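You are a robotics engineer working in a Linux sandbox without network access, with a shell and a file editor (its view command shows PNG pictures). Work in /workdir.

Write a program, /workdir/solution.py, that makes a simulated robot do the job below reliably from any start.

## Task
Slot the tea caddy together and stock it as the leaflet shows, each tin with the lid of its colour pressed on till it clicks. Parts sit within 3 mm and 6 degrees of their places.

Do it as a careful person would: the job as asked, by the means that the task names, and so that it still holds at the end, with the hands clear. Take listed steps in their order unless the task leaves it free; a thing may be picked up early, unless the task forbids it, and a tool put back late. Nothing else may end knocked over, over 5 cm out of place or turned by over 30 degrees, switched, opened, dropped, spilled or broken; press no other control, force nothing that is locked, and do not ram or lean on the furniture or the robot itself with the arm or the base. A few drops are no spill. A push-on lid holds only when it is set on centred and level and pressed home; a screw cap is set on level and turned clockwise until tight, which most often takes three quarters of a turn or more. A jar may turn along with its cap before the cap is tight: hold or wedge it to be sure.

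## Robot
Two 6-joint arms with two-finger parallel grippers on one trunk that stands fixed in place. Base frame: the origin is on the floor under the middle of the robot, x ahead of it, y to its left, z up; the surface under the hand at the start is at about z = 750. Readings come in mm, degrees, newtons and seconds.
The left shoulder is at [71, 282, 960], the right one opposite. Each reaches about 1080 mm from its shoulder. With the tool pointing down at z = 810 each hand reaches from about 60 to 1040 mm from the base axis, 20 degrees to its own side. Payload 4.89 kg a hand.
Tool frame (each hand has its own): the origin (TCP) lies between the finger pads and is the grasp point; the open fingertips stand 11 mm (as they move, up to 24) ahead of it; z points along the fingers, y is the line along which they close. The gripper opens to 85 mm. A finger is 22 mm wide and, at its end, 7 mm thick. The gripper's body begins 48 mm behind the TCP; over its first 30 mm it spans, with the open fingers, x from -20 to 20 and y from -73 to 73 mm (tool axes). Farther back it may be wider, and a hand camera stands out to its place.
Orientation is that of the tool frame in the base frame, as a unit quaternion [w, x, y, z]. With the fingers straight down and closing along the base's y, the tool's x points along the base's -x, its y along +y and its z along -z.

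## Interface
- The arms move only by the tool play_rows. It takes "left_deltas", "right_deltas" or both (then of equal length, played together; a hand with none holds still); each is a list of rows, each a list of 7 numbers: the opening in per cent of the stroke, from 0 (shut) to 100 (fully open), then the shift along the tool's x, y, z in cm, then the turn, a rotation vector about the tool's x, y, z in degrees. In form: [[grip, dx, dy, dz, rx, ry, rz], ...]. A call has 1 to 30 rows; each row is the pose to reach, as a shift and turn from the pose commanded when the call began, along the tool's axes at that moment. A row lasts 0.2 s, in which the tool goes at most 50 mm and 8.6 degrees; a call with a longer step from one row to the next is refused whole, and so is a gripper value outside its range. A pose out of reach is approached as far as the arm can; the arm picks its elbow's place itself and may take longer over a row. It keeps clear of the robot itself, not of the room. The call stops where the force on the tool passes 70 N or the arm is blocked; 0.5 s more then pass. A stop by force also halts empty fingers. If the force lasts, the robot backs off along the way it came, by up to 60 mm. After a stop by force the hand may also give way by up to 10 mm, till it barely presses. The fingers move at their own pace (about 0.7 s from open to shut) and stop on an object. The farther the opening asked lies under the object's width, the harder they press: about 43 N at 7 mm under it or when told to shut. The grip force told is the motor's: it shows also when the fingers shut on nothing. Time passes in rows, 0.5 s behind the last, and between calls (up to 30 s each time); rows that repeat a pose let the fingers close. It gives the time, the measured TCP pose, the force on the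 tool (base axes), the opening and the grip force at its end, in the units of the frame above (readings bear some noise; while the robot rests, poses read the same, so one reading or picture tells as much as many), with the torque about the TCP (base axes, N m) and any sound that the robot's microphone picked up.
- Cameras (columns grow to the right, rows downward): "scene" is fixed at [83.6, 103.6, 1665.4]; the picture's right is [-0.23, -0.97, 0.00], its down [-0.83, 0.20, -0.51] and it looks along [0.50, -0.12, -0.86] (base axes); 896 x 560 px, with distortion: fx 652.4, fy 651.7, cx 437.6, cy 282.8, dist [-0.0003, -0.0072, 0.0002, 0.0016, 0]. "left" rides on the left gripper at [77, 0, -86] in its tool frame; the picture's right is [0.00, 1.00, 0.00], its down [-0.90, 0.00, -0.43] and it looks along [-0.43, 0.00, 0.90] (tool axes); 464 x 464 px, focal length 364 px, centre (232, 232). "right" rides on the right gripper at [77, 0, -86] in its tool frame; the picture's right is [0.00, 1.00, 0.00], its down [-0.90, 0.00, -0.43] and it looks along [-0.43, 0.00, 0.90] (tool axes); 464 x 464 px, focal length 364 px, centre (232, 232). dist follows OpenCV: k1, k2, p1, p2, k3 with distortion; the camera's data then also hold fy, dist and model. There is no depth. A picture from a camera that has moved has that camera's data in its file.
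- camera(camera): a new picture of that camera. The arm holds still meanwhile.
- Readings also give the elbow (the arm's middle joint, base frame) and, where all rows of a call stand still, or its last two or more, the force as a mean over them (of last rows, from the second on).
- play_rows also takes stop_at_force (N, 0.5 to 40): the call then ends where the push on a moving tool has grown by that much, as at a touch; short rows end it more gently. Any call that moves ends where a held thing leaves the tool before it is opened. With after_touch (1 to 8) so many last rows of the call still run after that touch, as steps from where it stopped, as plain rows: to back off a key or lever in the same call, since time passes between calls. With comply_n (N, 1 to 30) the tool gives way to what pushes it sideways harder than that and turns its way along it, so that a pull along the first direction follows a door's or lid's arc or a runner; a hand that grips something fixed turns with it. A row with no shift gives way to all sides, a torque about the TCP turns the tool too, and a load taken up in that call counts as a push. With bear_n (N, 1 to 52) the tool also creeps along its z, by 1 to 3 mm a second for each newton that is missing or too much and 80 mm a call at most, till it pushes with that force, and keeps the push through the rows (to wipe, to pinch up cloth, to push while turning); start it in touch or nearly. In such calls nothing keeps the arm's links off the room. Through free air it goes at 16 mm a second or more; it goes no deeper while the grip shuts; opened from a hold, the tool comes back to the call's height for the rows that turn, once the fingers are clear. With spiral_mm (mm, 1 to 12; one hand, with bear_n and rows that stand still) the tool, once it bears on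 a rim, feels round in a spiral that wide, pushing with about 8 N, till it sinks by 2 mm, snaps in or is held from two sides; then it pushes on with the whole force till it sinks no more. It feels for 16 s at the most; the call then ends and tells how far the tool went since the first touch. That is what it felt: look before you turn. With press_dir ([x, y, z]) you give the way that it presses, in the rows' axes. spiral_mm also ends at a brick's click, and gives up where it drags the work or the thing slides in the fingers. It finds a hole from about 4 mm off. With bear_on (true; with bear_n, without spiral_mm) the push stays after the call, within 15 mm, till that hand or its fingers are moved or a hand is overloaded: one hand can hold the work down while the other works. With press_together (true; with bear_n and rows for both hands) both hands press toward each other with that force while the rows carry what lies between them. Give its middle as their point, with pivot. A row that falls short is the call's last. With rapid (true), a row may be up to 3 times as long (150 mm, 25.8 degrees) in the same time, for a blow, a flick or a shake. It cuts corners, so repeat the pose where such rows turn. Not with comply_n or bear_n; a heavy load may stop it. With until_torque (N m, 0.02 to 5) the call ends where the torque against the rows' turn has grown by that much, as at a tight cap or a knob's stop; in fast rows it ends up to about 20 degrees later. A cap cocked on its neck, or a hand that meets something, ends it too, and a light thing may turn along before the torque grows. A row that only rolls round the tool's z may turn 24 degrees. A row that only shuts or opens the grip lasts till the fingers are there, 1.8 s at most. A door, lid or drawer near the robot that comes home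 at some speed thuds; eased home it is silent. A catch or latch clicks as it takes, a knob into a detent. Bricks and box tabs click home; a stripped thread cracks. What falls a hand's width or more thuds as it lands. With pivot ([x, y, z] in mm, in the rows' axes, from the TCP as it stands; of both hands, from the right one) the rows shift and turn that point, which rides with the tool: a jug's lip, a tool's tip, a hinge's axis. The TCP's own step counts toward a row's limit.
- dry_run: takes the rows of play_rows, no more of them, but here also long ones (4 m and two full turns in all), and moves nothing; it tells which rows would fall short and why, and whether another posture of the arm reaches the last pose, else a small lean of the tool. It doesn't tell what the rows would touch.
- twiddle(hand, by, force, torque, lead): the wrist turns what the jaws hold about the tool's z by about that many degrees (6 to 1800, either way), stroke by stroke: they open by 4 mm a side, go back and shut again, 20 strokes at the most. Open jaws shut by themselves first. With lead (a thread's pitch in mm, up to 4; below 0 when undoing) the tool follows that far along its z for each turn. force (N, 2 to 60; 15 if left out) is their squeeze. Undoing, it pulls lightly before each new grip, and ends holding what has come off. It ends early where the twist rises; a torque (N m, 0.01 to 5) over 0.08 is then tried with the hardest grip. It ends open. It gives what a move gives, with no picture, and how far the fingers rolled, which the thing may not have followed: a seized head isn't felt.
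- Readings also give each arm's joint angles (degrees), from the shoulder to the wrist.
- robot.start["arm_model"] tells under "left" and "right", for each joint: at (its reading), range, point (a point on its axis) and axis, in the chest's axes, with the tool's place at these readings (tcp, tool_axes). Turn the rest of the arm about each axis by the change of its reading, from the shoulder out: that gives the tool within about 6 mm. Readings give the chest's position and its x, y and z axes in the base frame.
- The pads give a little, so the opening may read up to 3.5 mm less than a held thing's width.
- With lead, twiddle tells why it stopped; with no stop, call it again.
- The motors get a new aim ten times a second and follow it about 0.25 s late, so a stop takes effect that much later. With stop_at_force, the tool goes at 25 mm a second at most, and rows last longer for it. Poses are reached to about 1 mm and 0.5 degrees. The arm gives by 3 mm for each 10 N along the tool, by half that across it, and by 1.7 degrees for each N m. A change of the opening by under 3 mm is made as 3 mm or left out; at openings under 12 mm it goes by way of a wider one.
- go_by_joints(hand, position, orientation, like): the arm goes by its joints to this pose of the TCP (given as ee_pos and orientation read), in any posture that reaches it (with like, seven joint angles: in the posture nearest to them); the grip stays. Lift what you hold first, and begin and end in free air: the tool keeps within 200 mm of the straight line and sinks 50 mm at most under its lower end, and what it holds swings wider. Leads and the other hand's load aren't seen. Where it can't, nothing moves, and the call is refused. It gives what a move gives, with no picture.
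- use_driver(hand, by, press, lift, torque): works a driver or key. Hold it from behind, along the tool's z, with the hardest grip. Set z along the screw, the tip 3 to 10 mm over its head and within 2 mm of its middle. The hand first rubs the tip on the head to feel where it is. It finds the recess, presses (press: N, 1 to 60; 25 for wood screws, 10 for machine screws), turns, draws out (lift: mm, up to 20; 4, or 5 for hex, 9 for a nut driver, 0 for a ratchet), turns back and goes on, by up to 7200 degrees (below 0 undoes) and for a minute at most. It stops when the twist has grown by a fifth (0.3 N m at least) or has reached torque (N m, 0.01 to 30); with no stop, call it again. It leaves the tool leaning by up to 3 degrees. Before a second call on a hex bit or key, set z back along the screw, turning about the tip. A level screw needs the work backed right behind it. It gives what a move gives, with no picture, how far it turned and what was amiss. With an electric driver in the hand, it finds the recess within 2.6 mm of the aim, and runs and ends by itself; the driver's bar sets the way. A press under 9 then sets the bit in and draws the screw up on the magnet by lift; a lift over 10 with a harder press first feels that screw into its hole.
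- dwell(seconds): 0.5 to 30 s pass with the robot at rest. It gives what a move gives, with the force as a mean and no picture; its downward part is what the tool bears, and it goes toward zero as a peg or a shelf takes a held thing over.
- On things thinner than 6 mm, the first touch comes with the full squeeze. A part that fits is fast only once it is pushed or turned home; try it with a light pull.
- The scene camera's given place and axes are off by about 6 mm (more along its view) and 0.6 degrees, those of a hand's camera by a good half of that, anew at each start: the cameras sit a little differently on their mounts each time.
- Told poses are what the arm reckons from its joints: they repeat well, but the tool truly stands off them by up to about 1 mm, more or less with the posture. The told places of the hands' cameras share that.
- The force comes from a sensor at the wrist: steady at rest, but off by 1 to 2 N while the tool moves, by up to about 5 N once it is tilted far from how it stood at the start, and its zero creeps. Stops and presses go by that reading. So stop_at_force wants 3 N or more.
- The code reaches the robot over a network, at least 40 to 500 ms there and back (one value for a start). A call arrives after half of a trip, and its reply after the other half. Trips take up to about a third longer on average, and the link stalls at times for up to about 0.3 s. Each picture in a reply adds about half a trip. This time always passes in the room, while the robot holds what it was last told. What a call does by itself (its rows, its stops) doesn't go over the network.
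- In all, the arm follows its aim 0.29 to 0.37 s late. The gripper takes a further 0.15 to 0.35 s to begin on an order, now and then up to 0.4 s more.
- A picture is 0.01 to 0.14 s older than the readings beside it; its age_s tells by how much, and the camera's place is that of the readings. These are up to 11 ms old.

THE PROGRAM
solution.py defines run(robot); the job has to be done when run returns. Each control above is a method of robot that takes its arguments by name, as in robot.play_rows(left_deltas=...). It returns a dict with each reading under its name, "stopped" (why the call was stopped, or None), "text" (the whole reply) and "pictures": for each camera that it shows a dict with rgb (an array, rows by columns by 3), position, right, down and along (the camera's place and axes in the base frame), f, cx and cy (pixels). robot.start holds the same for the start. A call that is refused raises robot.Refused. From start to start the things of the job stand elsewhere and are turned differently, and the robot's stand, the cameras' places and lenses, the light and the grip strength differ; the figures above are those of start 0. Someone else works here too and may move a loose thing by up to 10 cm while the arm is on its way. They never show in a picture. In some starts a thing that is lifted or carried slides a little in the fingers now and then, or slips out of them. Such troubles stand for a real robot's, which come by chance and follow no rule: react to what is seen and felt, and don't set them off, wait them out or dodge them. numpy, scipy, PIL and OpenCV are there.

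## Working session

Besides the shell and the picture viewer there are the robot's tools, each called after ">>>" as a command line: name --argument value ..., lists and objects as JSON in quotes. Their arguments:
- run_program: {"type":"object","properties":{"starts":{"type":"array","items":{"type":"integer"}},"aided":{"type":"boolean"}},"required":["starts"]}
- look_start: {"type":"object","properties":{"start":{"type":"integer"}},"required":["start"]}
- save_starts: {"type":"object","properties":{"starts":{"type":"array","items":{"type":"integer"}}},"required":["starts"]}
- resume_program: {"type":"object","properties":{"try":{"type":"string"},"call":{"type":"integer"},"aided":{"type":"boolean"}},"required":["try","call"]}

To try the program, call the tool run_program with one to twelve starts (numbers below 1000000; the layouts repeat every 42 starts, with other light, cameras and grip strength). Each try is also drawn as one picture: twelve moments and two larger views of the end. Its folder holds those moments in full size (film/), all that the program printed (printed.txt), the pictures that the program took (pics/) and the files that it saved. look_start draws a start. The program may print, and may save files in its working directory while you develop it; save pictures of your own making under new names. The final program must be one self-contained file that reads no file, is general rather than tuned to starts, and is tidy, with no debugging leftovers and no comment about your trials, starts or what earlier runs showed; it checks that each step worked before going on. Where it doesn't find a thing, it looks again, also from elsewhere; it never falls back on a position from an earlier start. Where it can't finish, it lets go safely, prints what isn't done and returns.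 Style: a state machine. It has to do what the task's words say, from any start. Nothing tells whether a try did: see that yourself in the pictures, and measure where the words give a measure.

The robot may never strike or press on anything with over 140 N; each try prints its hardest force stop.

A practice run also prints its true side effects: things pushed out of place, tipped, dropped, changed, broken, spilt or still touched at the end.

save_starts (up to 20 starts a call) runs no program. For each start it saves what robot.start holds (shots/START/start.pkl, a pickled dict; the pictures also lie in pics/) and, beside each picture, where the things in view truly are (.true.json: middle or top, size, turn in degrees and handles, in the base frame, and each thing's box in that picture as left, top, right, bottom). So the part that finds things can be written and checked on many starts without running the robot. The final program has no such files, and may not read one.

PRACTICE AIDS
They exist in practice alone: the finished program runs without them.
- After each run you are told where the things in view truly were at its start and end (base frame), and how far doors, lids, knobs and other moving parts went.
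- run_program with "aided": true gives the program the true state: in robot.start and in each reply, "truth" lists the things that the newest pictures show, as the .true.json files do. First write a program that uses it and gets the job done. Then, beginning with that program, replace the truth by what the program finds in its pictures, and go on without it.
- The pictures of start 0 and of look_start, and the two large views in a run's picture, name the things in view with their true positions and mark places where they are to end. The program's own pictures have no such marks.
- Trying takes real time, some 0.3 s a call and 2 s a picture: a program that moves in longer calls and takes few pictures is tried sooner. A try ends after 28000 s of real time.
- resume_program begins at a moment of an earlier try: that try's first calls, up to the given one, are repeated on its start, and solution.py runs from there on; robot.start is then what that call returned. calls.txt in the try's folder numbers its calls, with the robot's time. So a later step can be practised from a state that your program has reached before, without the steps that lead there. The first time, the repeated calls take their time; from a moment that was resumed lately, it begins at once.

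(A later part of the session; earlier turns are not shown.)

```bash
cd /workdir; cat src/z_job.py
```

```text
# ---------------------------------------------------------------- the job

# Where on the table the hand's camera looks, and along which line of sight: at first, and if something is still missing.
SURVEY = [(400, 70, (0.1, 0, -1)), (610, 80, (0.4, 0, -1)), (570, 300, (0.4, 0.1, -1)), (440, 260, (0, 0, -1)),
          (540, 430, (0.35, 0.45, -1)), (380, 500, (0, 0.7, -1)), (200, 400, (0, 0.1, -1)), (200, 400, (0.5, 0.2, -1))]
SECOND_SURVEY = [(100, 300, (0, 0, -1)), (200, 100, (0, 0, -1)), (360, 60, (0, 0.5, -1)), (520, 50, (0, 0.4, -1)),
                 (650, 50, (0.2, 0.3, -1)), (650, 200, (0.2, -0.4, -1)), (650, 380, (0.2, 0, -1)), (500, 200, (-0.3, 0, -1)),
                 (600, 540, (0.2, 0.2, -1)), (400, 420, (0, 0, -1)), (400, 560, (-0.2, 0.8, -1))]
WALL_NAMES = {SHORT_WALL: "short wall", LONG_WALL: "long wall", TALL_WALL: "tall wall"}
MOST_SETBACKS, MOST_TRIES = 25, 12
PLACE_TOLERANCE, TURN_TOLERANCE = 2.3, 4.5


class Step:
    """One part of the leaflet: a thing and its place on the base; of a lid, also the tin that it closes."""

    def __init__(self, thing, base, place, tin=None):
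        self.thing, self.base, self.place, self.tin = thing, base, place, tin
        self.done = self.clicked = self.checked = False
        self.tries = self.presses = 0

    @property
    def goal(self):
        return self.base.T @ self.place

    @property
    def unpressed(self):
        return self.tin is not None and not self.clicked

    @property
    def aim(self):
        """Where the thing is brought: to its goal, but a loose lid to just where its tin stands."""
        return shifted(self.goal, (self.tin.T - self.goal)[:3, 3] * (1, 1, 0)) if self.unpressed else self.goal

    def error(self, T):
        """How far the middle of the thing at T is beside and above its goal, and by what angle it is turned."""
        shape, offset = self.thing.shape, inv(self.goal) @ T
        x, y, z = apply(offset, shape.solids[0].T[:3, 3]) - shape.solids[0].T[:3, 3]
        yaw = 0.0 if shape.solids[0].cylinder else wrap(heading(offset[:3, 0]), 180)
        return np.hypot(x, y), z, np.hypot(angle_between(offset[:3, 2], Z), yaw)

    def sits(self, T):
        beside, above, angle = self.error(T)
        return beside < PLACE_TOLERANCE and abs(above) < PLACE_TOLERANCE and angle < TURN_TOLERANCE

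    def wants_pressing(self):
        beside, above, angle = self.error(self.thing.T)
        proud = self.unpressed or above > PLACE_TOLERANCE or angle > TURN_TOLERANCE
        return self.thing.shape in (CLIP, LID) and self.presses < 3 and proud and beside < 3 and -3 < above < 9 and angle < 12


class Job:
    """The state machine: each state is a method that returns the next one."""

    def __init__(self, robot):
        self.cell = Cell(robot)
        self.arm = self.cell.left
        self.views, self.rounds, self.steps = [], [], []
        self.step = self.thing = self.plan = self.target = self.origin = None
        self.final, self.relocated, self.misses, self.setbacks, self.trouble = False, False, 0, 0, None

    def advance(self, state):
        try:
            return state()
        except (Trouble, ValueError, self.cell.robot.Refused) as trouble:
            self.trouble = trouble
            self.setbacks += 8 if isinstance(trouble, Lost) else 1
            return self.recover if self.setbacks <= MOST_SETBACKS else self.finish

    # Getting to know the table

    def find_caddy(self):
        cell, arm = self.cell, self.cell.left
        below = arm.shoulder * (1, 0.4, 0) + (400, 0, TABLE_Z)
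        hint = locate_base(View(cell.robot.camera(camera="scene")["pictures"]["scene"]))
        places = ([] if hint is None else [hint[:3, 3]]) + [below + (0, y, 0) for y in (0, -200, 200, 400)]
        for place in places:
            views = [cell.look(arm, place, 480, toward=-Z)]
            base = locate_base(views[0])
            if base is None:
                continue
            views.append(cell.look(arm, apply(base, (-40, -20, 0)), 480, toward=-Z, unlike=views, spread=15))
            base, _ = refine(GROOVED_BASE, base, views, ON_TABLE, reaches=(6, 3, 2))
            table = locate_table(base, views)
            if table is not None:
                cell.base.T, cell.table.T, self.views = base, table, views
                cell.unexplored = [STOCK_AREA.moved(table), LEAFLET_AREA.moved(table)]
                return self.calibrate
        raise Trouble("the base is not to be seen")

    def calibrate(self):
        self.views += self.cell.calibrate(self.cell.left)
        self.rounds = [SURVEY, SECOND_SURVEY]
        return self.survey

    def survey(self):
        cell, table = self.cell, self.cell.table.T
        if not self.rounds:
            raise Trouble(self.trouble)
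        for u, v, toward in self.rounds.pop(0):
            try:
                self.views.append(cell.look(cell.left, apply(table, (u, v, 20)), 370, toward=table[:3, :3] @ toward))
            except NoWay:
                continue
        return self.find_stock if self.steps else self.map_fixtures

    def map_fixtures(self):
        cell, views = self.cell, self.views
        known = cell.base.solids
        table, _ = refine(TABLE, cell.table.T, views, (5, 5, 0.5, 0, 0, 1), known, (4, 2))
        found = []
        for shape, start, span in ((FULL_RACK, RACK_ON_TABLE, 60), (TRAY, TRAY_ON_TABLE, 40), (LEAFLET, LEAFLET_ON_TABLE, 70)):
            T, support = locate_fixture(shape, table @ start, views, known, span)
            if support < 0.3:
                self.trouble = "the rack, the tray or the leaflet is not to be seen"
                return self.survey
            known += shape.at(T)
            found.append(T)
        height = (found[0][2, 3] + cell.base.T[2, 3]) / 2
        for thing, T in zip((cell.table, cell.rack, cell.tray, cell.leaflet), [table] + found):
            thing.T = flat((*T[:2, 3], height), heading(T[:3, 0]))
        cell.parts = [Thing(WALL_NAMES[shape], shape, cell.rack.T @ rack_slot(i), "wood") for i, shape in enumerate(RACK_WALLS)]
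        cell.balance(cell.left, views)
        return self.list_steps

    def list_steps(self):
        cell = self.cell
        teas, sundries = read_leaflet(cell.leaflet.T, self.views, cell.hiders([cell.leaflet]))
        if teas is None or sundries is None:
            self.trouble = "the leaflet cannot be read"
            return self.survey
        walls = cell.parts[::-1]
        tins = [Thing(f"{colour} tin", TIN, colour=colour) for colour in teas]
        lids = [Thing(f"{colour} lid", LID, colour=colour) for colour in teas]
        pots = [Thing(f"{colour} pot", POT, colour=colour) for colour in sundries]
        clips = [Thing(f"{colour} name clip", CLIP, colour=colour) for colour in sundries]
        cell.parts += lids + tins + pots + clips

        def row(things, y, z, under=(None,) * 3):
            return [Step(thing, cell.base, flat((x, y, z)), tin) for thing, x, tin in zip(things, (-PITCH, 0, PITCH), under)]

        self.steps = ([Step(wall, cell.base, place) for wall, (_, place) in zip(walls, WALL_PLACES)]
                      + row(clips, -PITCH, WALL_TOP - CLIP_DEPTH) + row(tins, PITCH / 2, BASE_TOP)
                      + row(lids, PITCH / 2, BASE_TOP + LID_SEAT, tins) + row(pots, -PITCH / 2, BASE_TOP))
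        return self.find_stock

    def find_stock(self):
        """Looks in the views for all parts whose place is not known, and takes a closer look at doubtful ones."""
        cell = self.cell
        for thing in [part for part in cell.parts if part.T is None]:
            for looks in range(4):
                thing.T, merit = cell.find(thing, self.views)
                if merit > SURE or merit < 0.25 or looks == 3:
                    break
                self.views.append(cell.inspect(cell.left, thing, self.views[-1:]))
                thing.T = None
            thing.T, thing.seen = thing.T if merit > (SURE if self.rounds else SEEN) else None, True
        if self.rounds and any(part.T is None for part in cell.parts):
            return self.survey
        cell.unexplored = []
        return self.next_step if cell.right.calibrated or self.step else self.calibrate_right

    def calibrate_right(self):
        """Calibrates the right hand while the base is still bare; where that fails, the left one works alone."""
        cell, arm = self.cell, self.cell.right
        for _ in range(2):
            try:
                cell.balance(arm, [cell.look(arm, apply(cell.tray.T, -50 * X), 370, without=cell.parts)])
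                cell.calibrate(arm)
                break
            except Trouble:
                cell.relocate(cell.left, cell.base)
        return self.next_step

    def lose(self, thing):
        """Starts a search for a part that is not where it was thought to be: round that place, then all over the table."""
        cell = self.cell
        self.trouble, self.setbacks = f"the {thing.name} is not to be found", self.setbacks + (1 if thing.T is not None else 8)
        self.views, self.rounds = [], [SURVEY, SECOND_SURVEY]
        if thing.T is not None:
            thing.lost_at = thing.middle
            u, v, _ = apply(inv(cell.table.T), thing.lost_at)
            self.rounds.insert(0, [(u, v, (0, 0, -1)), (u - 40, v + 50, (0.4, -0.2, -1)), (u + 40, v - 50, (0.2, 0.4, -1))])
        thing.T, cell.unexplored = None, [STOCK_AREA.moved(cell.table.T)]
        return self.survey if self.setbacks <= MOST_SETBACKS else self.finish

    def bear_out(self, thing):
        """Looks closely at a part, twice if need be, and notes its pose. Returns whether it is there."""
        cell, self.views = self.cell, []
        for _ in range(2):
            self.views.append(cell.inspect(cell.left, thing, self.views))
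            for carrier in (cell.base, cell.rack):
                if thing in cell.riders(carrier) and cell.has_moved(cell.left, carrier, self.views):
                    self.views = [cell.inspect(cell.left, thing)]
            T, merit = cell.fit(thing, self.views)
            if merit > CLEAR or merit < 0.25:
                break
        there = merit > (SEEN if thing.seen else SURE)
        if there:
            thing.T, thing.seen = T, True
        return there

    # Carrying out a step

    def next_step(self):
        self.step = next((step for step in self.steps if not step.done), None)
        if self.step is None:
            return self.review
        if self.step.tries >= MOST_TRIES:
            return self.finish
        self.thing = self.step.thing
        return self.sight if self.thing.T is not None else self.lose(self.thing)

    def sight(self):
        """Makes sure of the thing and of its neighbours."""
        cell, thing, step = self.cell, self.thing, self.step
        if not self.bear_out(thing):
            return self.lose(thing)
        if thing is step.thing and not step.checked and (step.sits(thing.T) or step.wants_pressing()):
            self.final = True
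            return self.check
        if thing.shape in (CLIP, LID, POT):
            self.orient(thing)
        views, placed = self.views, [step.thing for step in self.steps if step.done]
        near = [part for part in cell.things([thing] + placed)
                if part in cell.parts and np.linalg.norm(part.middle - thing.middle) < 180]
        for part in cell.amiss(near, views):
            if not self.bear_out(part):
                return self.lose(part)
        self.views = views
        return self.choose

    def orient(self, thing):
        """Makes the pose of a clip, a lid or a pot tell which of its ends is the open one."""
        cell = self.cell
        if abs(thing.T[2, 2]) < 0.8:
            self.views.append(cell.inspect(cell.left, thing, self.views))
            thing.T, _ = cell.fit(thing, self.views)
        thing.T = right_way_up(thing.shape, thing.T, self.views, cell.hiders([thing]))

    def choose(self):
        """Plans the next move: to the goal, else to a handier place, else clearing away a neighbour."""
        cell, thing, step = self.cell, self.thing, self.step
        planner, wanted = Planner(cell, thing), thing is step.thing
        step.tries += 1
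        self.plan = planner.plan(KINDS[thing.shape].grasps, [step.aim]) if wanted else None
        self.final = self.plan is not None
        self.plan = self.plan or planner.stopover(step.aim if wanted else None)
        if self.plan:
            self.arm, thing.T = self.plan.arm, thing.T @ self.plan.turn
            self.head_for(self.plan.target)
            return self.pick
        placed = [step.thing for step in self.steps if step.done]
        others = [part for part in cell.things([thing] + placed) if part in cell.parts]
        others.sort(key=lambda part: part.solids[0].distance(thing.middle))
        for count in range(1, 4):
            for chosen in itertools.combinations(others[:5], count):
                if Planner(cell, thing, chosen).stopover():
                    self.thing = next((other for other in chosen if Planner(cell, other).stopover()), chosen[0])
                    return self.sight
        raise Trouble(f"the {thing.name} cannot be got at")

    def head_for(self, target):
        self.target = inv(self.step.aim) @ target if self.final else target

    @property
    def destination(self):
        return self.step.aim @ self.target if self.final else self.target

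    def reach(self, goal, grip=None):
        try:
            self.cell.go(self.arm, goal, grip)
        except NoWay:
            self.arm.bar(goal)
            raise

    def pick(self):
        cell, arm, thing, grasp = self.cell, self.arm, self.thing, self.plan.grasp
        twist, thing.seen = flat((0, 0, 0), grasp.twist), False
        self.reach(thing.T @ twist @ grasp.tool @ pose(-APPROACH * Z), self.plan.opening)
        view = arm.picture()
        T, merit = cell.fit_level(thing, thing.T, [view])
        if merit < SEEN or np.linalg.norm(apply(T, thing.shape.solids[0].T[:3, 3]) - thing.middle) > 5:
            raise Trouble(f"the {thing.name} is no longer where it was")
        thing.T, _ = cell.fit(thing, self.views + [view])
        if arm is cell.right:
            thing.T, _ = cell.fit_level(thing, thing.T, [view])
        tool = thing.T @ twist @ grasp.tool
        if arm.feel(tool @ pose(-50 * Z), tool, force=8, step=4.5) and apart(arm.tool, tool)[0] > 3.5:
            raise Trouble(f"a finger met something beside the {thing.name}")
        arm.set_grip(0)
        if not arm.holds(grasp.width):
            arm.set_grip(min(max(self.plan.opening, arm.opening + RELEASE_PLAY), STROKE))
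            raise Trouble(f"the fingers missed the {thing.name}")
        thing.T = thing.T @ twist
        thing.in_hand, thing.width, arm.load = inv(arm.aim) @ thing.T, grasp.width, thing
        self.origin, self.misses, self.relocated, self.step.checked = thing.T, 0, False, False
        arm.move(shifted(arm.aim, headroom(thing, thing.T) * Z), step=20)
        return self.carry

    def carry(self):
        """Brings the thing over its destination and looks at both from there."""
        cell, arm, thing, step = self.cell, self.arm, self.thing, self.step
        self.reach(shifted(self.destination, headroom(thing, self.destination) * Z) @ inv(thing.in_hand))
        view, before = arm.picture(), thing.in_hand
        in_hand = cell.fit_held(thing, view)
        thing.in_hand = before if in_hand is None else in_hand
        if self.final and not cell.follow(cell.base, [view]) and not self.relocated:
            self.relocated = True
            cell.relocate(arm, cell.base)
            return self.replan
        if self.final and step.unpressed:
            T, merit = cell.fit_level(step.tin, step.tin.T, [view])
            if merit > SURE:
                step.tin.T = between(step.tin.T, T, 0.6)
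        gap, angle = apart(before, thing.in_hand)
        return self.replan if gap > 5 or angle > 4 else self.insert

    def replan(self):
        """Checks that the destination can still be reached with the thing as it is held now."""
        arm, thing = self.arm, self.thing
        cost, target = Planner(self.cell, thing).place(arm, thing.in_hand, thing.width, [self.destination], arm.aim)
        if self.final and (cost == np.inf or self.misses > 2):
            return self.put_back
        if cost < np.inf:
            self.head_for(target)
        return self.carry

    def put_back(self):
        """Gives up the destination for now and chooses a place where the thing can be let go."""
        arm, thing = self.arm, self.thing
        planner = Planner(self.cell, thing)
        cost, target = planner.place(arm, thing.in_hand, thing.width, [self.origin], arm.aim)
        if cost == np.inf or apart(self.origin, self.destination)[0] < 1:
            places = [T for T in planner.resting_places() if apart(T, self.destination)[0] > 20]
            cost, target = planner.place(arm, thing.in_hand, thing.width, places or [self.origin], arm.aim)
        self.final, self.target, self.misses = False, target if cost < np.inf else self.origin, 0
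        return self.carry

    def insert(self):
        """Lowers the thing until it touches, works it in if it has caught on an edge, and pushes it home."""
        arm, thing, kind = self.arm, self.thing, KINDS[self.thing.shape]
        seat = self.destination @ inv(thing.in_hand)
        fitted = thing.shape in RACK_WALLS or self.final and kind.push > 0
        engaged = kind.engaged if self.final else 10.5 if fitted else 14
        arm.heard.clear()

        def caught():
            """Lowers on, slowly at the last. Returns whether the thing has stopped short of its seat."""
            if not (arm.aim[2, 3] > seat[2, 3] + 7 and arm.feel(lifted(arm.aim, seat[2, 3] + 6), force=7, step=4.5)):
                arm.feel(lifted(arm.aim, seat[2, 3] - 9), force=6, step=1.5)
            return arm.tool[2, 3] - seat[2, 3] > engaged and not arm.heard_click()

        if not (self.final and thing.shape is SHORT_WALL and self.tip_in()):
            arm.move(shifted(seat, (kind.entry + 25) * Z), step=20)
        for gropes in itertools.count():
            if not caught():
                break
            if gropes == 2 * fitted:
                self.misses, self.relocated = self.misses + 1, False
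                arm.move(lifted(arm.aim, max(seat[2, 3] + headroom(thing, self.destination), arm.aim[2, 3] + 20)), step=20)
                return self.carry if self.misses < 2 else self.put_back
            arm.grope(3.5)
        if self.final and kind.push:
            arm.feel(shifted(arm.aim, -(3 + 0.4 * kind.push) * Z), force=kind.push, step=1.5)
        return self.release

    def tip_in(self):
        """Sets one end of a wall into its groove and slides it up to the groove's end, so that the other end fits too."""
        arm, wall = self.arm, self.thing

        def by_end(end):
            return lambda along, up, angle: self.destination @ nudged(end, (along, 0, up, 0, angle, 0)) @ inv(end) @ inv(wall.in_hand)

        ways = [by_end(flat((0, 0, 0), yaw) @ pose(wall.shape.solids[0].half[0] * X)) for yaw in TWO_WAYS]
        tipped = max(ways, key=lambda way: arm.arm_clearance(way(0, 4, 3), self.cell.room())[0])
        arm.move(tipped(-2.5, 30, 3), step=20)
        if arm.feel(tipped(-2.5, 4.5, 3), force=8, step=3):
            return False
        arm.feel(tipped(1.3, 4.5, 3), force=8, step=1.5)
        return not arm.feel(tipped(1.3, 4, 1.5), tipped(1.3, 3, 0), force=8, step=1.5)

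    def release(self):
        arm, thing = self.arm, self.thing
        if self.final and self.step.tin is not None:
            self.step.clicked |= arm.heard_click()
        thing.T = shifted(self.destination, ((arm.tool @ thing.in_hand) - self.destination)[:3, 3] * (1, 1, 0))
        thing.in_hand, arm.load = None, None
        arm.set_grip(jaws(thing.width, RELEASE_PLAY))
        arm.move(shifted(arm.aim, headroom(thing, thing.T) * Z), step=20)
        return self.check

    def check(self):
        """Looks at what has been set down; a step is done only when its part is seen to sit in its place."""
        cell, thing, step = self.cell, self.thing, self.step
        if not self.final:
            return self.next_step if thing is step.thing or self.bear_out(thing) else self.lose(thing)
        views, step.checked = [], True
        for _ in range(2):
            views.append(cell.inspect(self.arm, thing, views))
            if cell.has_moved(self.arm, cell.base, views):
                views = [cell.inspect(self.arm, thing)]
            T, merit = self.measure(step, views)
            if merit > SURE and step.sits(T):
                break
        if merit < SEEN:
            return self.lose(thing)
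        thing.T, thing.seen = step.goal if thing.shape in RACK_WALLS and step.sits(T) else T, True
        if step.clicked:
            step.tin.T = shifted(step.tin.T, (T - step.tin.T)[:3, 3] * (1, 1, 0))
        if step.wants_pressing():
            return self.press
        step.done = step.sits(T) and not step.unpressed
        if step.done:
            cell.left.barred, cell.right.barred = [], []
        else:
            self.trouble = f"the {thing.name} does not sit in its place"
        return self.next_step

    def measure(self, step, views):
        """The pose of a part in the caddy and its merit: right down in its seat, unless another pose fits clearly better."""
        home = self.cell.fit_level(step.thing, step.aim, views, KINDS[step.thing.shape].play)
        free = self.cell.fit(step.thing, views)
        return free if free[1] > home[1] + 0.1 else home

    def press(self):
        """Presses a part home with the shut fingertips. A lid that stays silent under a second press has clicked before."""
        cell, arm, thing, step = self.cell, self.arm, self.thing, self.step
        step.presses += 1
        planner, top = Planner(cell, thing), 2 * thing.shape.solids[0].half[2]
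        level = pose(thing.T[:3, 3], step.goal[:3, :3])
        for grasp in from_above(0, (top,), LEANS):
            cost, T = planner.place(arm, inv(grasp.tool), 0, [level], arm.aim)
            if cost < np.inf:
                tool = T @ grasp.tool
                self.reach(shifted(tool, 40 * Z), 0)
                arm.heard.clear()
                arm.move(shifted(tool, 10 * Z), step=20)
                arm.feel(shifted(tool, -25 * Z), force=30 + 3 * step.presses, step=1.5)
                step.clicked |= step.tin is not None and (arm.heard_click() or step.presses > 1)
                arm.move(shifted(tool, 50 * Z), step=20)
                break
        return self.check

    # Setbacks and the end

    def recover(self):
        """After a setback: sees what the hand still holds, backs off, and takes the step up again."""
        cell, arm, thing = self.cell, self.arm, self.arm.load
        arm.play([arm.aim] * 3)
        if thing is not None and arm.opening > 2:
            thing.width = arm.opening
            arm.feel(shifted(arm.aim, max(TABLE_Z + 110 - (arm.aim @ thing.in_hand)[2, 3], 5) * Z), force=25, step=4.5)
            self.misses += 1
            return self.replan if self.misses < 3 else self.put_back
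        if thing is not None:
            thing.T, thing.in_hand, arm.load = arm.tool @ thing.in_hand, None, None
        if arm.aim[2, 3] < TABLE_Z + 140:
            arm.feel(arm.aim @ pose(-50 * Z), force=25, step=4.5)
        if thing is None:
            return self.next_step if self.steps else self.find_caddy
        below = [T for T in (self.destination, self.origin) if np.linalg.norm((T - thing.T)[:2, 3]) < 15]
        if not below:
            return self.lose(thing)
        thing.T = below[0]
        return self.sight

    def review(self):
        """Looks the stocked caddy over once more; a part that seems amiss is checked again."""
        cell, views = self.cell, []
        for x, y, toward in ((0, -45, (0, 0.45, -1)), (0, 20, (0.2, 0, -1))):
            views.append(cell.look(cell.left, apply(cell.base.T, (x, y, 70)), 270, toward=cell.base.T[:3, :3] @ toward,
                                   without=cell.parts))
        if cell.has_moved(cell.left, cell.base, views):
            raise Trouble("the base has been moved")
        for step in self.steps:
            if step.thing.shape in (CLIP, LID, POT) and step.tries < MOST_TRIES:
                T, merit = self.measure(step, views)
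                if merit < SEEN or not step.sits(T):
                    step.done, step.tries = False, step.tries + 4
                    self.step, self.thing, self.arm, self.final = step, step.thing, cell.left, True
                    return self.check
        return self.finish

    def finish(self):
        """Lets go of what is still held, takes the hands clear and says what is not done."""
        cell = self.cell
        for arm in cell.arms:
            try:
                if arm.load is not None:
                    arm.load.T, arm.load.in_hand, arm.load = None, None, None
                    arm.feel(lifted(arm.aim, TABLE_Z), force=6, step=4.5)
                    arm.set_grip(arm.opening + 2 * JAW_PLAY)
                    arm.move(shifted(arm.aim, 120 * Z), step=20)
                if cell.table.T is not None and not arm.parked:
                    cell.park(arm)
            except (Trouble, cell.robot.Refused) as trouble:
                print(f"The {arm.hand} hand could not be taken clear: {trouble}.")
        undone = [step.thing.name for step in self.steps if not step.done]
        if undone or not self.steps:
            print(f"Not done: {', '.join(undone) or 'the whole job'} ({self.trouble}).")
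        else:
            print("The caddy is put together and stocked.")


def run(robot):
    job = Job(robot)
    state = job.find_caddy
    while state:
        state = job.advance(state)
```

```bash
cd /workdir; cat src/a_head.py src/b_solid.py src/c_arm.py
```

```text
"""Assembles and stocks the tea caddy. Lengths are in mm, angles in degrees, forces in N."""
import collections
import functools
import itertools
import re

import cv2
import numpy as np
from numpy.linalg import inv
from scipy import ndimage
from scipy.spatial.transform import Rotation

X, Y, Z = np.eye(3)
HANDS = ("left", "right")


# ---------------------------------------------------------------- poses

def unit(v):
    v = np.asarray(v, float)
    return v / np.maximum(np.linalg.norm(v, axis=-1, keepdims=True), 1e-12)


def turn(vector):
    return Rotation.from_rotvec(np.asarray(vector, float), degrees=True).as_matrix()


def turn_of(matrix):
    return Rotation.from_matrix(matrix[:3, :3]).as_rotvec(degrees=True)


def pose(position=(0, 0, 0), axes=None):
    T = np.eye(4)
    T[:3, 3] = position
    if axes is not None:
        T[:3, :3] = axes
    return T


def flat(position, yaw=0.0):
    return pose(position, turn(Z * yaw))


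def apply(T, points):
    return np.asarray(points, float) @ T[:3, :3].T + T[:3, 3]


def shifted(T, by):
    return pose(T[:3, 3] + by, T[:3, :3])


def lifted(T, height):
    return shifted(T, (height - T[2, 3]) * Z)


def nudged(T, step):
    """T shifted and turned along its own axes by the six numbers of step."""
    return T @ pose(step[:3], turn(step[3:6]))


def stepped(T, step, about):
    """T carried along as the pose about is nudged by step."""
    return nudged(about, step) @ inv(about) @ T


def between(A, B, share):
    return pose(A[:3, 3] + share * (B[:3, 3] - A[:3, 3]), A[:3, :3] @ turn(share * turn_of(inv(A) @ B)))


def apart(A, B):
    """The distance and the angle between two poses."""
    return np.linalg.norm(A[:3, 3] - B[:3, 3]), np.linalg.norm(turn_of(inv(A) @ B))


def heading(v):
    return np.degrees(np.arctan2(v[1], v[0]))


def wrap(angle, period=360.0):
    return (angle + period / 2) % period - period / 2


def angle_between(a, b):
    return np.degrees(np.arccos(np.clip(unit(a) @ unit(b), -1, 1)))


def hand_down(yaw, lean=0.0):
    """Tool axes with the fingers down and the camera facing yaw; lean tips the fingers that way."""
    return turn(Z * yaw) @ turn(Y * (180 - lean))


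# ---------------------------------------------------------------- solids

class Solid:
    """A box, or a cylinder about its own z, given by its pose and half sizes."""

    def __init__(self, T, half, cylinder=False):
        self.T, self.half, self.cylinder = T, np.asarray(half, float), cylinder

    def moved(self, T):
        return Solid(T @ self.T, self.half, self.cylinder)

    def local(self, points):
        return (points - self.T[:3, 3]) @ self.T[:3, :3]

    def distance(self, points):
        q = np.abs(self.local(points))
        if self.cylinder:
            d = np.stack([np.hypot(q[..., 0], q[..., 1]) - self.half[0], q[..., 2] - self.half[2]], -1)
        else:
            d = q - self.half
        return np.linalg.norm(np.maximum(d, 0), axis=-1) + np.minimum(d.max(-1), 0)

    def hides(self, eye, points, grow=0.0):
        """For each point: whether the solid, grown by so much, lies between it and the eye."""
        start, half = self.local(eye), np.maximum(self.half + grow, 0.01)
        way = self.local(points) - start
        way = np.where(np.abs(way) < 1e-9, 1e-9, way)
        one, other = (-half - start) / way, (half - start) / way
        enter, leave = np.minimum(one, other).max(-1), np.maximum(one, other).min(-1)
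        if self.cylinder:
            a, b = (way[..., :2] ** 2).sum(-1), way[..., :2] @ start[:2]
            root = np.sqrt(np.maximum(b * b - a * (start[:2] @ start[:2] - half[0] ** 2), 0))
            enter, leave = np.maximum(enter, (-b - root) / a), np.minimum(leave, (-b + root) / a)
        return (enter < leave) & (enter < 1) & (leave > 0)

    def skin(self, spacing):
        """Points on the surface, at most about spacing apart."""
        steps = [np.linspace(-h, h, max(2, int(np.ceil(2 * h / spacing)) + 1)) for h in self.half]
        grid = np.stack(np.meshgrid(*steps), -1).reshape(-1, 3)
        grid = grid[(np.abs(grid) > self.half - 1e-6).any(1)]
        if self.cylinder:
            grid[:, :2] *= (np.abs(grid[:, :2]).max(1) / np.maximum(np.hypot(*grid[:, :2].T), 1e-9))[:, None]
        return apply(self.T, grid)

    def corners(self):
        return self.skin(self.half[0] / 3 if self.cylinder else np.inf)


def box(low, high):
    low, high = np.array(low, float), np.array(high, float)
    return Solid(pose((low + high) / 2), np.abs(high - low) / 2)


def drum(radius, low, high):
    return Solid(pose((0, 0, (low + high) / 2)), (radius, radius, (high - low) / 2), cylinder=True)


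def nearest(points, solids, limit=60.0):
    """The distance of each point from the nearest solid, cut off at limit."""
    found = np.full(points.shape[:-1], limit)
    cloud = points.reshape(-1, 3)
    low, high = cloud.min(0), cloud.max(0)
    for solid in solids:
        extent = np.abs(solid.T[:3, :3]) @ solid.half + limit
        if (solid.T[:3, 3] + extent > low).all() and (solid.T[:3, 3] - extent < high).all():
            found = np.minimum(found, solid.distance(points))
    return found


# ---------------------------------------------------------------- the gripper

STROKE = 85.0
FINGER_HALF_WIDTH = 11.0
CAMERA_TILT = 25.5
CAMERA_MOUNT = pose((77.0, 0.0, -85.55), turn(-Y * CAMERA_TILT) @ turn(Z * 90))


def fingertip(opening):
    """How far the fingertips stand ahead of the TCP."""
    return np.sqrt(57.15 ** 2 - (opening / 2 - 5) ** 2) - 32.5


def finger_solids(opening):
    """Pads, pad carriers and links of both fingers, in the tool frame."""
    def link(a, b, half_width, half_thickness):
        middle, way = (np.array(a) + b) / 2, np.array(b) - a
        return Solid(pose((0, *middle), turn(X * heading(way))),
                     (half_width, np.linalg.norm(way) / 2 + 3, half_thickness))

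    y, tip = opening / 2, fingertip(opening)
    pivot, knuckle = (y + 8.2, tip - 43), (y + 26, tip - 47)
    driver = (np.interp(opening, (0, 52, 85), (57, 62, 63)), np.interp(opening, (0, 52, 85), (-61, -74, -85)))
    one = [box((-FINGER_HALF_WIDTH, y, tip - 37.5), (FINGER_HALF_WIDTH, y + 7, tip)),
           box((-8, y + 7, tip - 40), (8, y + 13, tip - 5)),
           link(pivot, knuckle, 13.5, 6.5), link(knuckle, driver, 13.5, 6.5), link(pivot, (13.2, -75), 19.5, 6.5)]
    return one + [solid.moved(flat((0, 0, 0), 180)) for solid in one]


PALM_SOLIDS = [box((-20, -25, -64), (20, 25, -48)), box((-20, -43, -97), (20, 43, -64)), drum(38, -160, -97),
               box((-56, -16, -120), (-28, 16, -80)), box((62, -17, -115), (98, 17, -80))]


@functools.lru_cache(maxsize=None)
def hand_points(opening):
    """Points on the hand; the coarser they lie, the more the part is padded."""
    fingers = finger_solids(opening)
    fine = [solid.skin(5.5) for solid in fingers[0:2] + fingers[5:7]]
    coarse = [Solid(solid.T, solid.half + padding, solid.cylinder).skin(spacing)
              for solids, padding, spacing in ((fingers[2:5] + fingers[7:], 1.5, 10), (PALM_SOLIDS, 4, 15)) for solid in solids]
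    return np.vstack(fine + coarse)

# ---------------------------------------------------------------- the arms

class Trouble(Exception):
    """A step did not work out; the state machine decides how to go on."""


class NoWay(Trouble):
    """An arm cannot get to where it should."""


class Lost(Trouble):
    """A fixture has been searched for in vain."""


UPPER_ARM, FOREARM, WRIST_SIDE, WRIST_AHEAD, WRIST_TO_TCP = 425.0, 392.2, 134.0, 100.0, 242.0
REACH = (156.0, 803.0)
ROLL_LIMIT = 168.0
ARM_MARGIN = 12.0
ROW_SHIFT, ROW_TURN, CALL_ROWS = 40.0, 7.5, 30


class Arm:
    """One arm: its kinematics, the room that it takes up, and its moves."""

    def __init__(self, robot, hand, readings):
        self.robot, self.hand, self.readings = robot, hand, readings
        self.side = 1 if hand == "left" else -1
        self.shoulder = np.add(readings["chest position"], robot.start["arm_model"][hand]["point"][0])
        self.offsets, self.shift = [], np.zeros(3)
        self.note_offset(robot.start["pictures"][hand])
        self.aim = self.tool
        self.grip = min(self.opening, STROKE)
        self.load, self.heard = None, []
        self.mount, self.grey = np.zeros(6), None
        self.calibrated, self.parked, self.barred = False, False, []

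    @property
    def reading(self):
        w, x, y, z = self.readings[self.hand + "_orientation"]
        return pose(self.readings[self.hand + "_ee_pos"], Rotation.from_quat([x, y, z, w]).as_matrix())

    @property
    def tool(self):
        """The measured pose, in the frame in which the cameras' pictures are read."""
        return shifted(self.reading, np.median(self.offsets, 0) + self.shift)

    def note_offset(self, picture):
        self.offsets.append(picture["position"] - apply(self.reading, CAMERA_MOUNT[:3, 3]))

    @property
    def opening(self):
        return self.readings[self.hand + "_opening"]

    @property
    def force(self):
        return np.array(self.readings[self.hand + "_force"])

    def posture(self, poses):
        """For tool poses: how far within reach they are, the swing and roll angles, and balls that fill the links."""
        poses = np.asarray(poses).reshape(-1, 4, 4)
        x, z = poses[:, :3, 0], poses[:, :3, 2]
        wrist = poses[:, :3, 3] - WRIST_TO_TCP * z - self.shoulder
        radius = np.hypot(wrist[:, 0], wrist[:, 1])
        swing = np.arctan2(wrist[:, 1], wrist[:, 0]) + self.side * np.arcsin(np.minimum(WRIST_SIDE / radius, 1))
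        out = np.stack([np.cos(swing), np.sin(swing), 0 * swing], -1)
        left = np.cross(Z, out)
        ahead = unit(np.cross(z, left))
        roll = np.degrees(np.arctan2((x * np.cross(z, ahead)).sum(1), -(x * ahead).sum(1)))
        outward = self.side * left
        second = wrist - WRIST_AHEAD * ahead
        first = second + WRIST_SIDE * outward
        span = np.linalg.norm(first, axis=1)
        along = np.clip((UPPER_ARM ** 2 - FOREARM ** 2 + span ** 2) / (2 * span), -UPPER_ARM, UPPER_ARM)
        elbow = unit(first) * along[:, None] + np.cross(unit(first), left) * np.sqrt(UPPER_ARM ** 2 - along ** 2)[:, None]
        reachable = ((span > REACH[0]) & (span < REACH[1]) & (np.abs(roll) < ROLL_LIMIT) & (radius > WRIST_SIDE + 45)
                     & (np.abs((z * left).sum(1)) < 0.9) & (np.abs(swing) < np.radians(160)))
        balls = [(0 * elbow, 70)] + [(elbow * s - 138 * outward, 68 if s in (0, 1) else 52) for s in np.linspace(0, 1, 7)]
        balls += [(elbow, 66)] + [(elbow + (first - elbow) * s, 44) for s in np.linspace(0.15, 0.85, 6)]
        balls += [(first + 25 * outward, 52), (first - 50 * outward, 44), (second - 25 * ahead, 50), (second, 50),
                  (wrist - 25 * z, 50), (wrist, 50), (wrist + 60 * z, 44)]
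        centres = np.stack([centre for centre, _ in balls], 1) + self.shoulder
        for barred in self.barred:
            reachable &= np.linalg.norm(centres - barred, axis=2).max(1) > 25
        within = np.where(reachable, np.minimum(span - REACH[0], REACH[1] - span), 0)
        return within, np.degrees(swing), roll, centres, np.array([r for _, r in balls], float)

    def solids(self, T=None):
        """The room that this arm takes up, now or at T, as the other arm has to mind it."""
        T = self.aim if T is None else T
        _, _, _, centres, radii = self.posture(T)
        balls = [drum(r, -r, r).moved(pose(c)) for c, r in zip(centres[0], radii)]
        return balls + [box((-60, -80, -160), (100, 80, 30)).moved(T)]

    def perches(self):
        """Poses in which the arm may wait, the usual one first."""
        for height, bearing, radius in itertools.product((1120, 1250), (40, 25, 10, 0, -15, -30, 65, 90), (300, 380)):
            way = turn(Z * self.side * bearing) @ X
            yield pose(self.shoulder * (1, 1, 0) + radius * way + height * Z, hand_down(heading(way)))

    def keeps_off(self, T, solids, margin=0.0):
        """Whether at T both the links and the hand have room to spare."""
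        return self.arm_clearance(T, solids)[0] > margin and self.hand_clearance(T, self.swept(), solids)[0] > 22

    def arm_clearance(self, poses, solids):
        """For each pose, the room to spare round the links; far below zero where it is out of reach."""
        poses = np.asarray(poses).reshape(-1, 4, 4)
        within, _, _, centres, radii = self.posture(poses)
        spare = (nearest(centres[:, 3:], solids, 130.0) - radii[3:]).min(1)
        marks = np.array([[0, 0, 0], [0, 45, -60], [0, -45, -60], [70, 0, -97], [-25, 0, -100], [0, 0, -150]], float)
        hand = marks @ poses[:, :3, :3].transpose(0, 2, 1) + poses[:, None, :3, 3]
        hand = np.concatenate([hand, centres[:, -3:]], 1)
        gaps = np.linalg.norm(hand[:, :, None] - centres[:, None, :8], axis=-1) - radii[:8] - 40
        return np.where(within > 0, np.min([spare, gaps.min((1, 2)), within + ARM_MARGIN / 2], 0) - ARM_MARGIN, -1000.0)

    @staticmethod
    def hand_clearance(poses, points, solids):
        """For each pose, the least distance of these points of the tool frame from the solids."""
        poses = np.asarray(poses).reshape(-1, 4, 4)
        parts = [poses[i:i + 12] for i in range(0, len(poses), 12)]
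        return np.concatenate([nearest(points @ p[:, :3, :3].transpose(0, 2, 1) + p[:, None, :3, 3], solids, 30.0).min(1)
                               for p in parts])

    def leg(self, A, B, step=ROW_SHIFT):
        """Poses from A to B, a row apart. The hand swings round the way that the wrist's range allows."""
        _, swing, roll, _, _ = self.posture([A, B])
        _, _, z, w = Rotation.from_matrix(B[:3, :3] @ A[:3, :3].T).as_quat()
        expected = swing[1] - swing[0] + roll[1] - roll[0]
        yaw = expected + wrap(2 * np.degrees(np.arctan2(z, w)) - expected)
        rest = turn_of(A[:3, :3].T @ turn(-Z * yaw) @ B[:3, :3])
        way = B[:3, 3] - A[:3, 3]
        rate = np.linalg.norm(Z * yaw + A[:3, :3] @ rest)
        count = int(np.ceil(max(np.linalg.norm(way) / step, rate / ROW_TURN, 1)))
        return [pose(A[:3, 3] + s * way, turn(Z * yaw * s) @ A[:3, :3] @ turn(rest * s))
                for s in np.linspace(0, 1, count + 1)[1:]]

    def swept(self):
        """Points of the hand and of what it holds, in the tool frame."""
        points = hand_points(round(self.opening))
        if self.load is not None:
            points = np.vstack([points, apply(self.load.in_hand, self.load.shape.skin)])
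        return points

    def route(self, goal, solids, start=None, points=None):
        """Poses to pass on a free way to goal, or None."""
        start = self.aim if start is None else start
        points = self.swept() if points is None else points
        ends = np.array([start, goal])
        need_hand = np.minimum(self.hand_clearance(ends, points, solids) - 0.5, 18.0)
        need_arm = min(self.arm_clearance(ends, solids).min() - 1, 0.0)
        if self.arm_clearance(goal, solids)[0] < -ARM_MARGIN / 2:
            return None

        def free(A, B):
            path = np.array([A] + self.leg(A, B, 12.0))
            if np.abs(np.diff(self.posture(path)[2])).max() > 90:
                return False
            if A is start and need_arm < -100:
                path = path[np.argmax(self.posture(path)[0] > 0):]
            if self.arm_clearance(path, solids).min() < max(need_arm, -100):
                return False
            away = np.linalg.norm(path[:, None, :3, 3] - ends[:, :3, 3], axis=-1)
            need = np.minimum((need_hand + 0.15 * np.maximum(away - 70, 0)).min(1), 18.0)
            return (self.hand_clearance(path, points, solids) >= need).all()

        def exits(T, height):
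            rise = max(height - T[2, 3], 0.0)
            inward = unit((self.shoulder - T[:3, 3]) * (1, 1, 0))
            for way in (Z, Z + 0.35 * inward, T[:3, 2] / min(T[2, 2], -0.5), Z + inward, Z - 0.5 * inward):
                yield shifted(T, rise * way)

        if free(start, goal):
            return [goal]
        for height in (900.0, 960.0, 1030.0, 1110.0):
            up = next((T for T in exits(start, height) if free(start, T)), None)
            over = next((T for T in exits(goal, height) if free(T, goal)), None)
            if up is None or over is None:
                continue
            if free(up, over):
                return [up, over, goal]
            for bearing, radius in itertools.product((30, 55, 5), (520, 380)):
                middle = self.shoulder + turn(-Z * self.side * bearing) @ (radius * X)
                middle[2] = height + 40
                first, second = pose(middle, up[:3, :3]), pose(middle, over[:3, :3])
                if free(up, first) and free(first, second) and free(second, over):
                    return [up, first, second, over, goal]
        return None

    def play(self, poses, grip=None, **options):
        """One call of rows through these poses. Returns why it stopped, or None."""
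        self.grip = self.grip if grip is None else min(grip, STROKE)
        steps = [inv(self.aim) @ T for T in poses]
        rows = [[100 * self.grip / STROKE, *map(float, D[:3, 3] / 10), *map(float, turn_of(D))] for D in steps]
        reply = self.robot.play_rows(**{self.hand + "_deltas": rows}, **options)
        self.readings.update(reply)
        self.heard += re.findall(r"heard: (.*)", reply["text"])
        stopped, tool = reply["stopped"], self.tool
        if stopped and "row's line" in stopped:
            line = [between(A, B, s) for A, B in zip([self.aim] + poses, poses) for s in np.linspace(0, 1, 21)]
            self.aim = min(line, key=lambda T: sum(apart(T, tool)))
        else:
            self.aim = tool if stopped else poses[-1]
        return stopped

    def heard_click(self):
        return any("snap" in sound or "click" in sound for sound in self.heard)

    def settle(self):
        """In free air the arm stands where it was sent; if it does not, go on from where it is."""
        gap, angle = apart(self.aim, self.tool)
        if gap > 1.6 or angle > 0.8:
            self.play([self.aim] * 2)
            gap, angle = apart(self.aim, self.tool)
            if gap > 1.6 or angle > 0.8:
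                self.aim = self.tool

    def move(self, *goals, grip=None, step=ROW_SHIFT):
        """Goes through the poses in free air, easing into each."""
        for _ in range(2):
            path = []
            for A, B in zip((self.aim,) + goals, goals):
                if max(apart(A, B)) > 0.05 or B is goals[-1]:
                    leg = self.leg(A, B, step)
                    path += leg[:-1] + [between(([A] + leg)[-2], B, 0.7), B]
            while path:
                count = min(len(path), CALL_ROWS)
                while np.abs(np.cumsum([apart(A, B)[1] for A, B in zip([self.aim] + path, path[:count])]))[-1] > 170:
                    count -= 1
                stopped = self.play(path[:count], grip)
                path = path[count:]
                self.check_load()
                if stopped:
                    raise Trouble(f"the {self.hand} arm {stopped}")
            self.settle()
            if apart(self.aim, goals[-1])[0] < 0.01:
                return
            goals = goals[-1:]
        if apart(self.tool, goals[-1])[0] > 3:
            self.fall_short(goals[-1])

    def bar(self, goal):
        """Notes a posture that the arm has turned out not to get to, so that the next plan does not count on it."""
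        self.barred.append(self.posture(goal)[3][0])

    def fall_short(self, goal):
        self.bar(goal)
        self.aim = self.tool
        raise Trouble(f"the {self.hand} arm fell short of its goal")

    def holds(self, width):
        """Whether the fingers have stopped on something of about that width."""
        return width - min(6.0, 0.6 * width) < self.opening < width + 3

    def check_load(self):
        if self.load is not None and not self.holds(self.load.width):
            raise Trouble(f"the {self.load.name} slipped out of the fingers")

        self.play([self.aim], opening)

    def feel(self, *goals, force, step):
        """Goes through the poses until the push has grown by force. Returns whether it touched."""
        path, stopped = [T for A, B in zip((self.aim,) + goals, goals) for T in self.leg(A, B, step)], None
        while path and not stopped:
            stopped, path = self.play(path[:CALL_ROWS], stop_at_force=force), path[CALL_ROWS:]
            self.check_load()
        if "robot's body" in (stopped or "") or not stopped and apart(self.aim, self.tool)[0] > 4 + np.linalg.norm(self.force) / 2:
            self.fall_short(goals[-1])
        return bool(stopped)

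    def grope(self, radius):
        """Bears down lightly and feels round in a spiral until what is held sinks in."""
        down = self.aim[:3, :3].T @ -Z
        self.play([self.aim] * 2, bear_n=10, spiral_mm=radius, press_dir=[float(v) for v in down])
        self.aim = self.tool
        self.check_load()

    def picture(self):
        picture = self.robot.camera(camera=self.hand)["pictures"][self.hand]
        self.note_offset(picture)
        view = View({**picture, "position": picture["position"] + self.shift}, self)
        if apart(self.aim, view.tool)[0] < 1.6:
            self.aim = between(self.aim, view.tool, 0.3)
        return view
```

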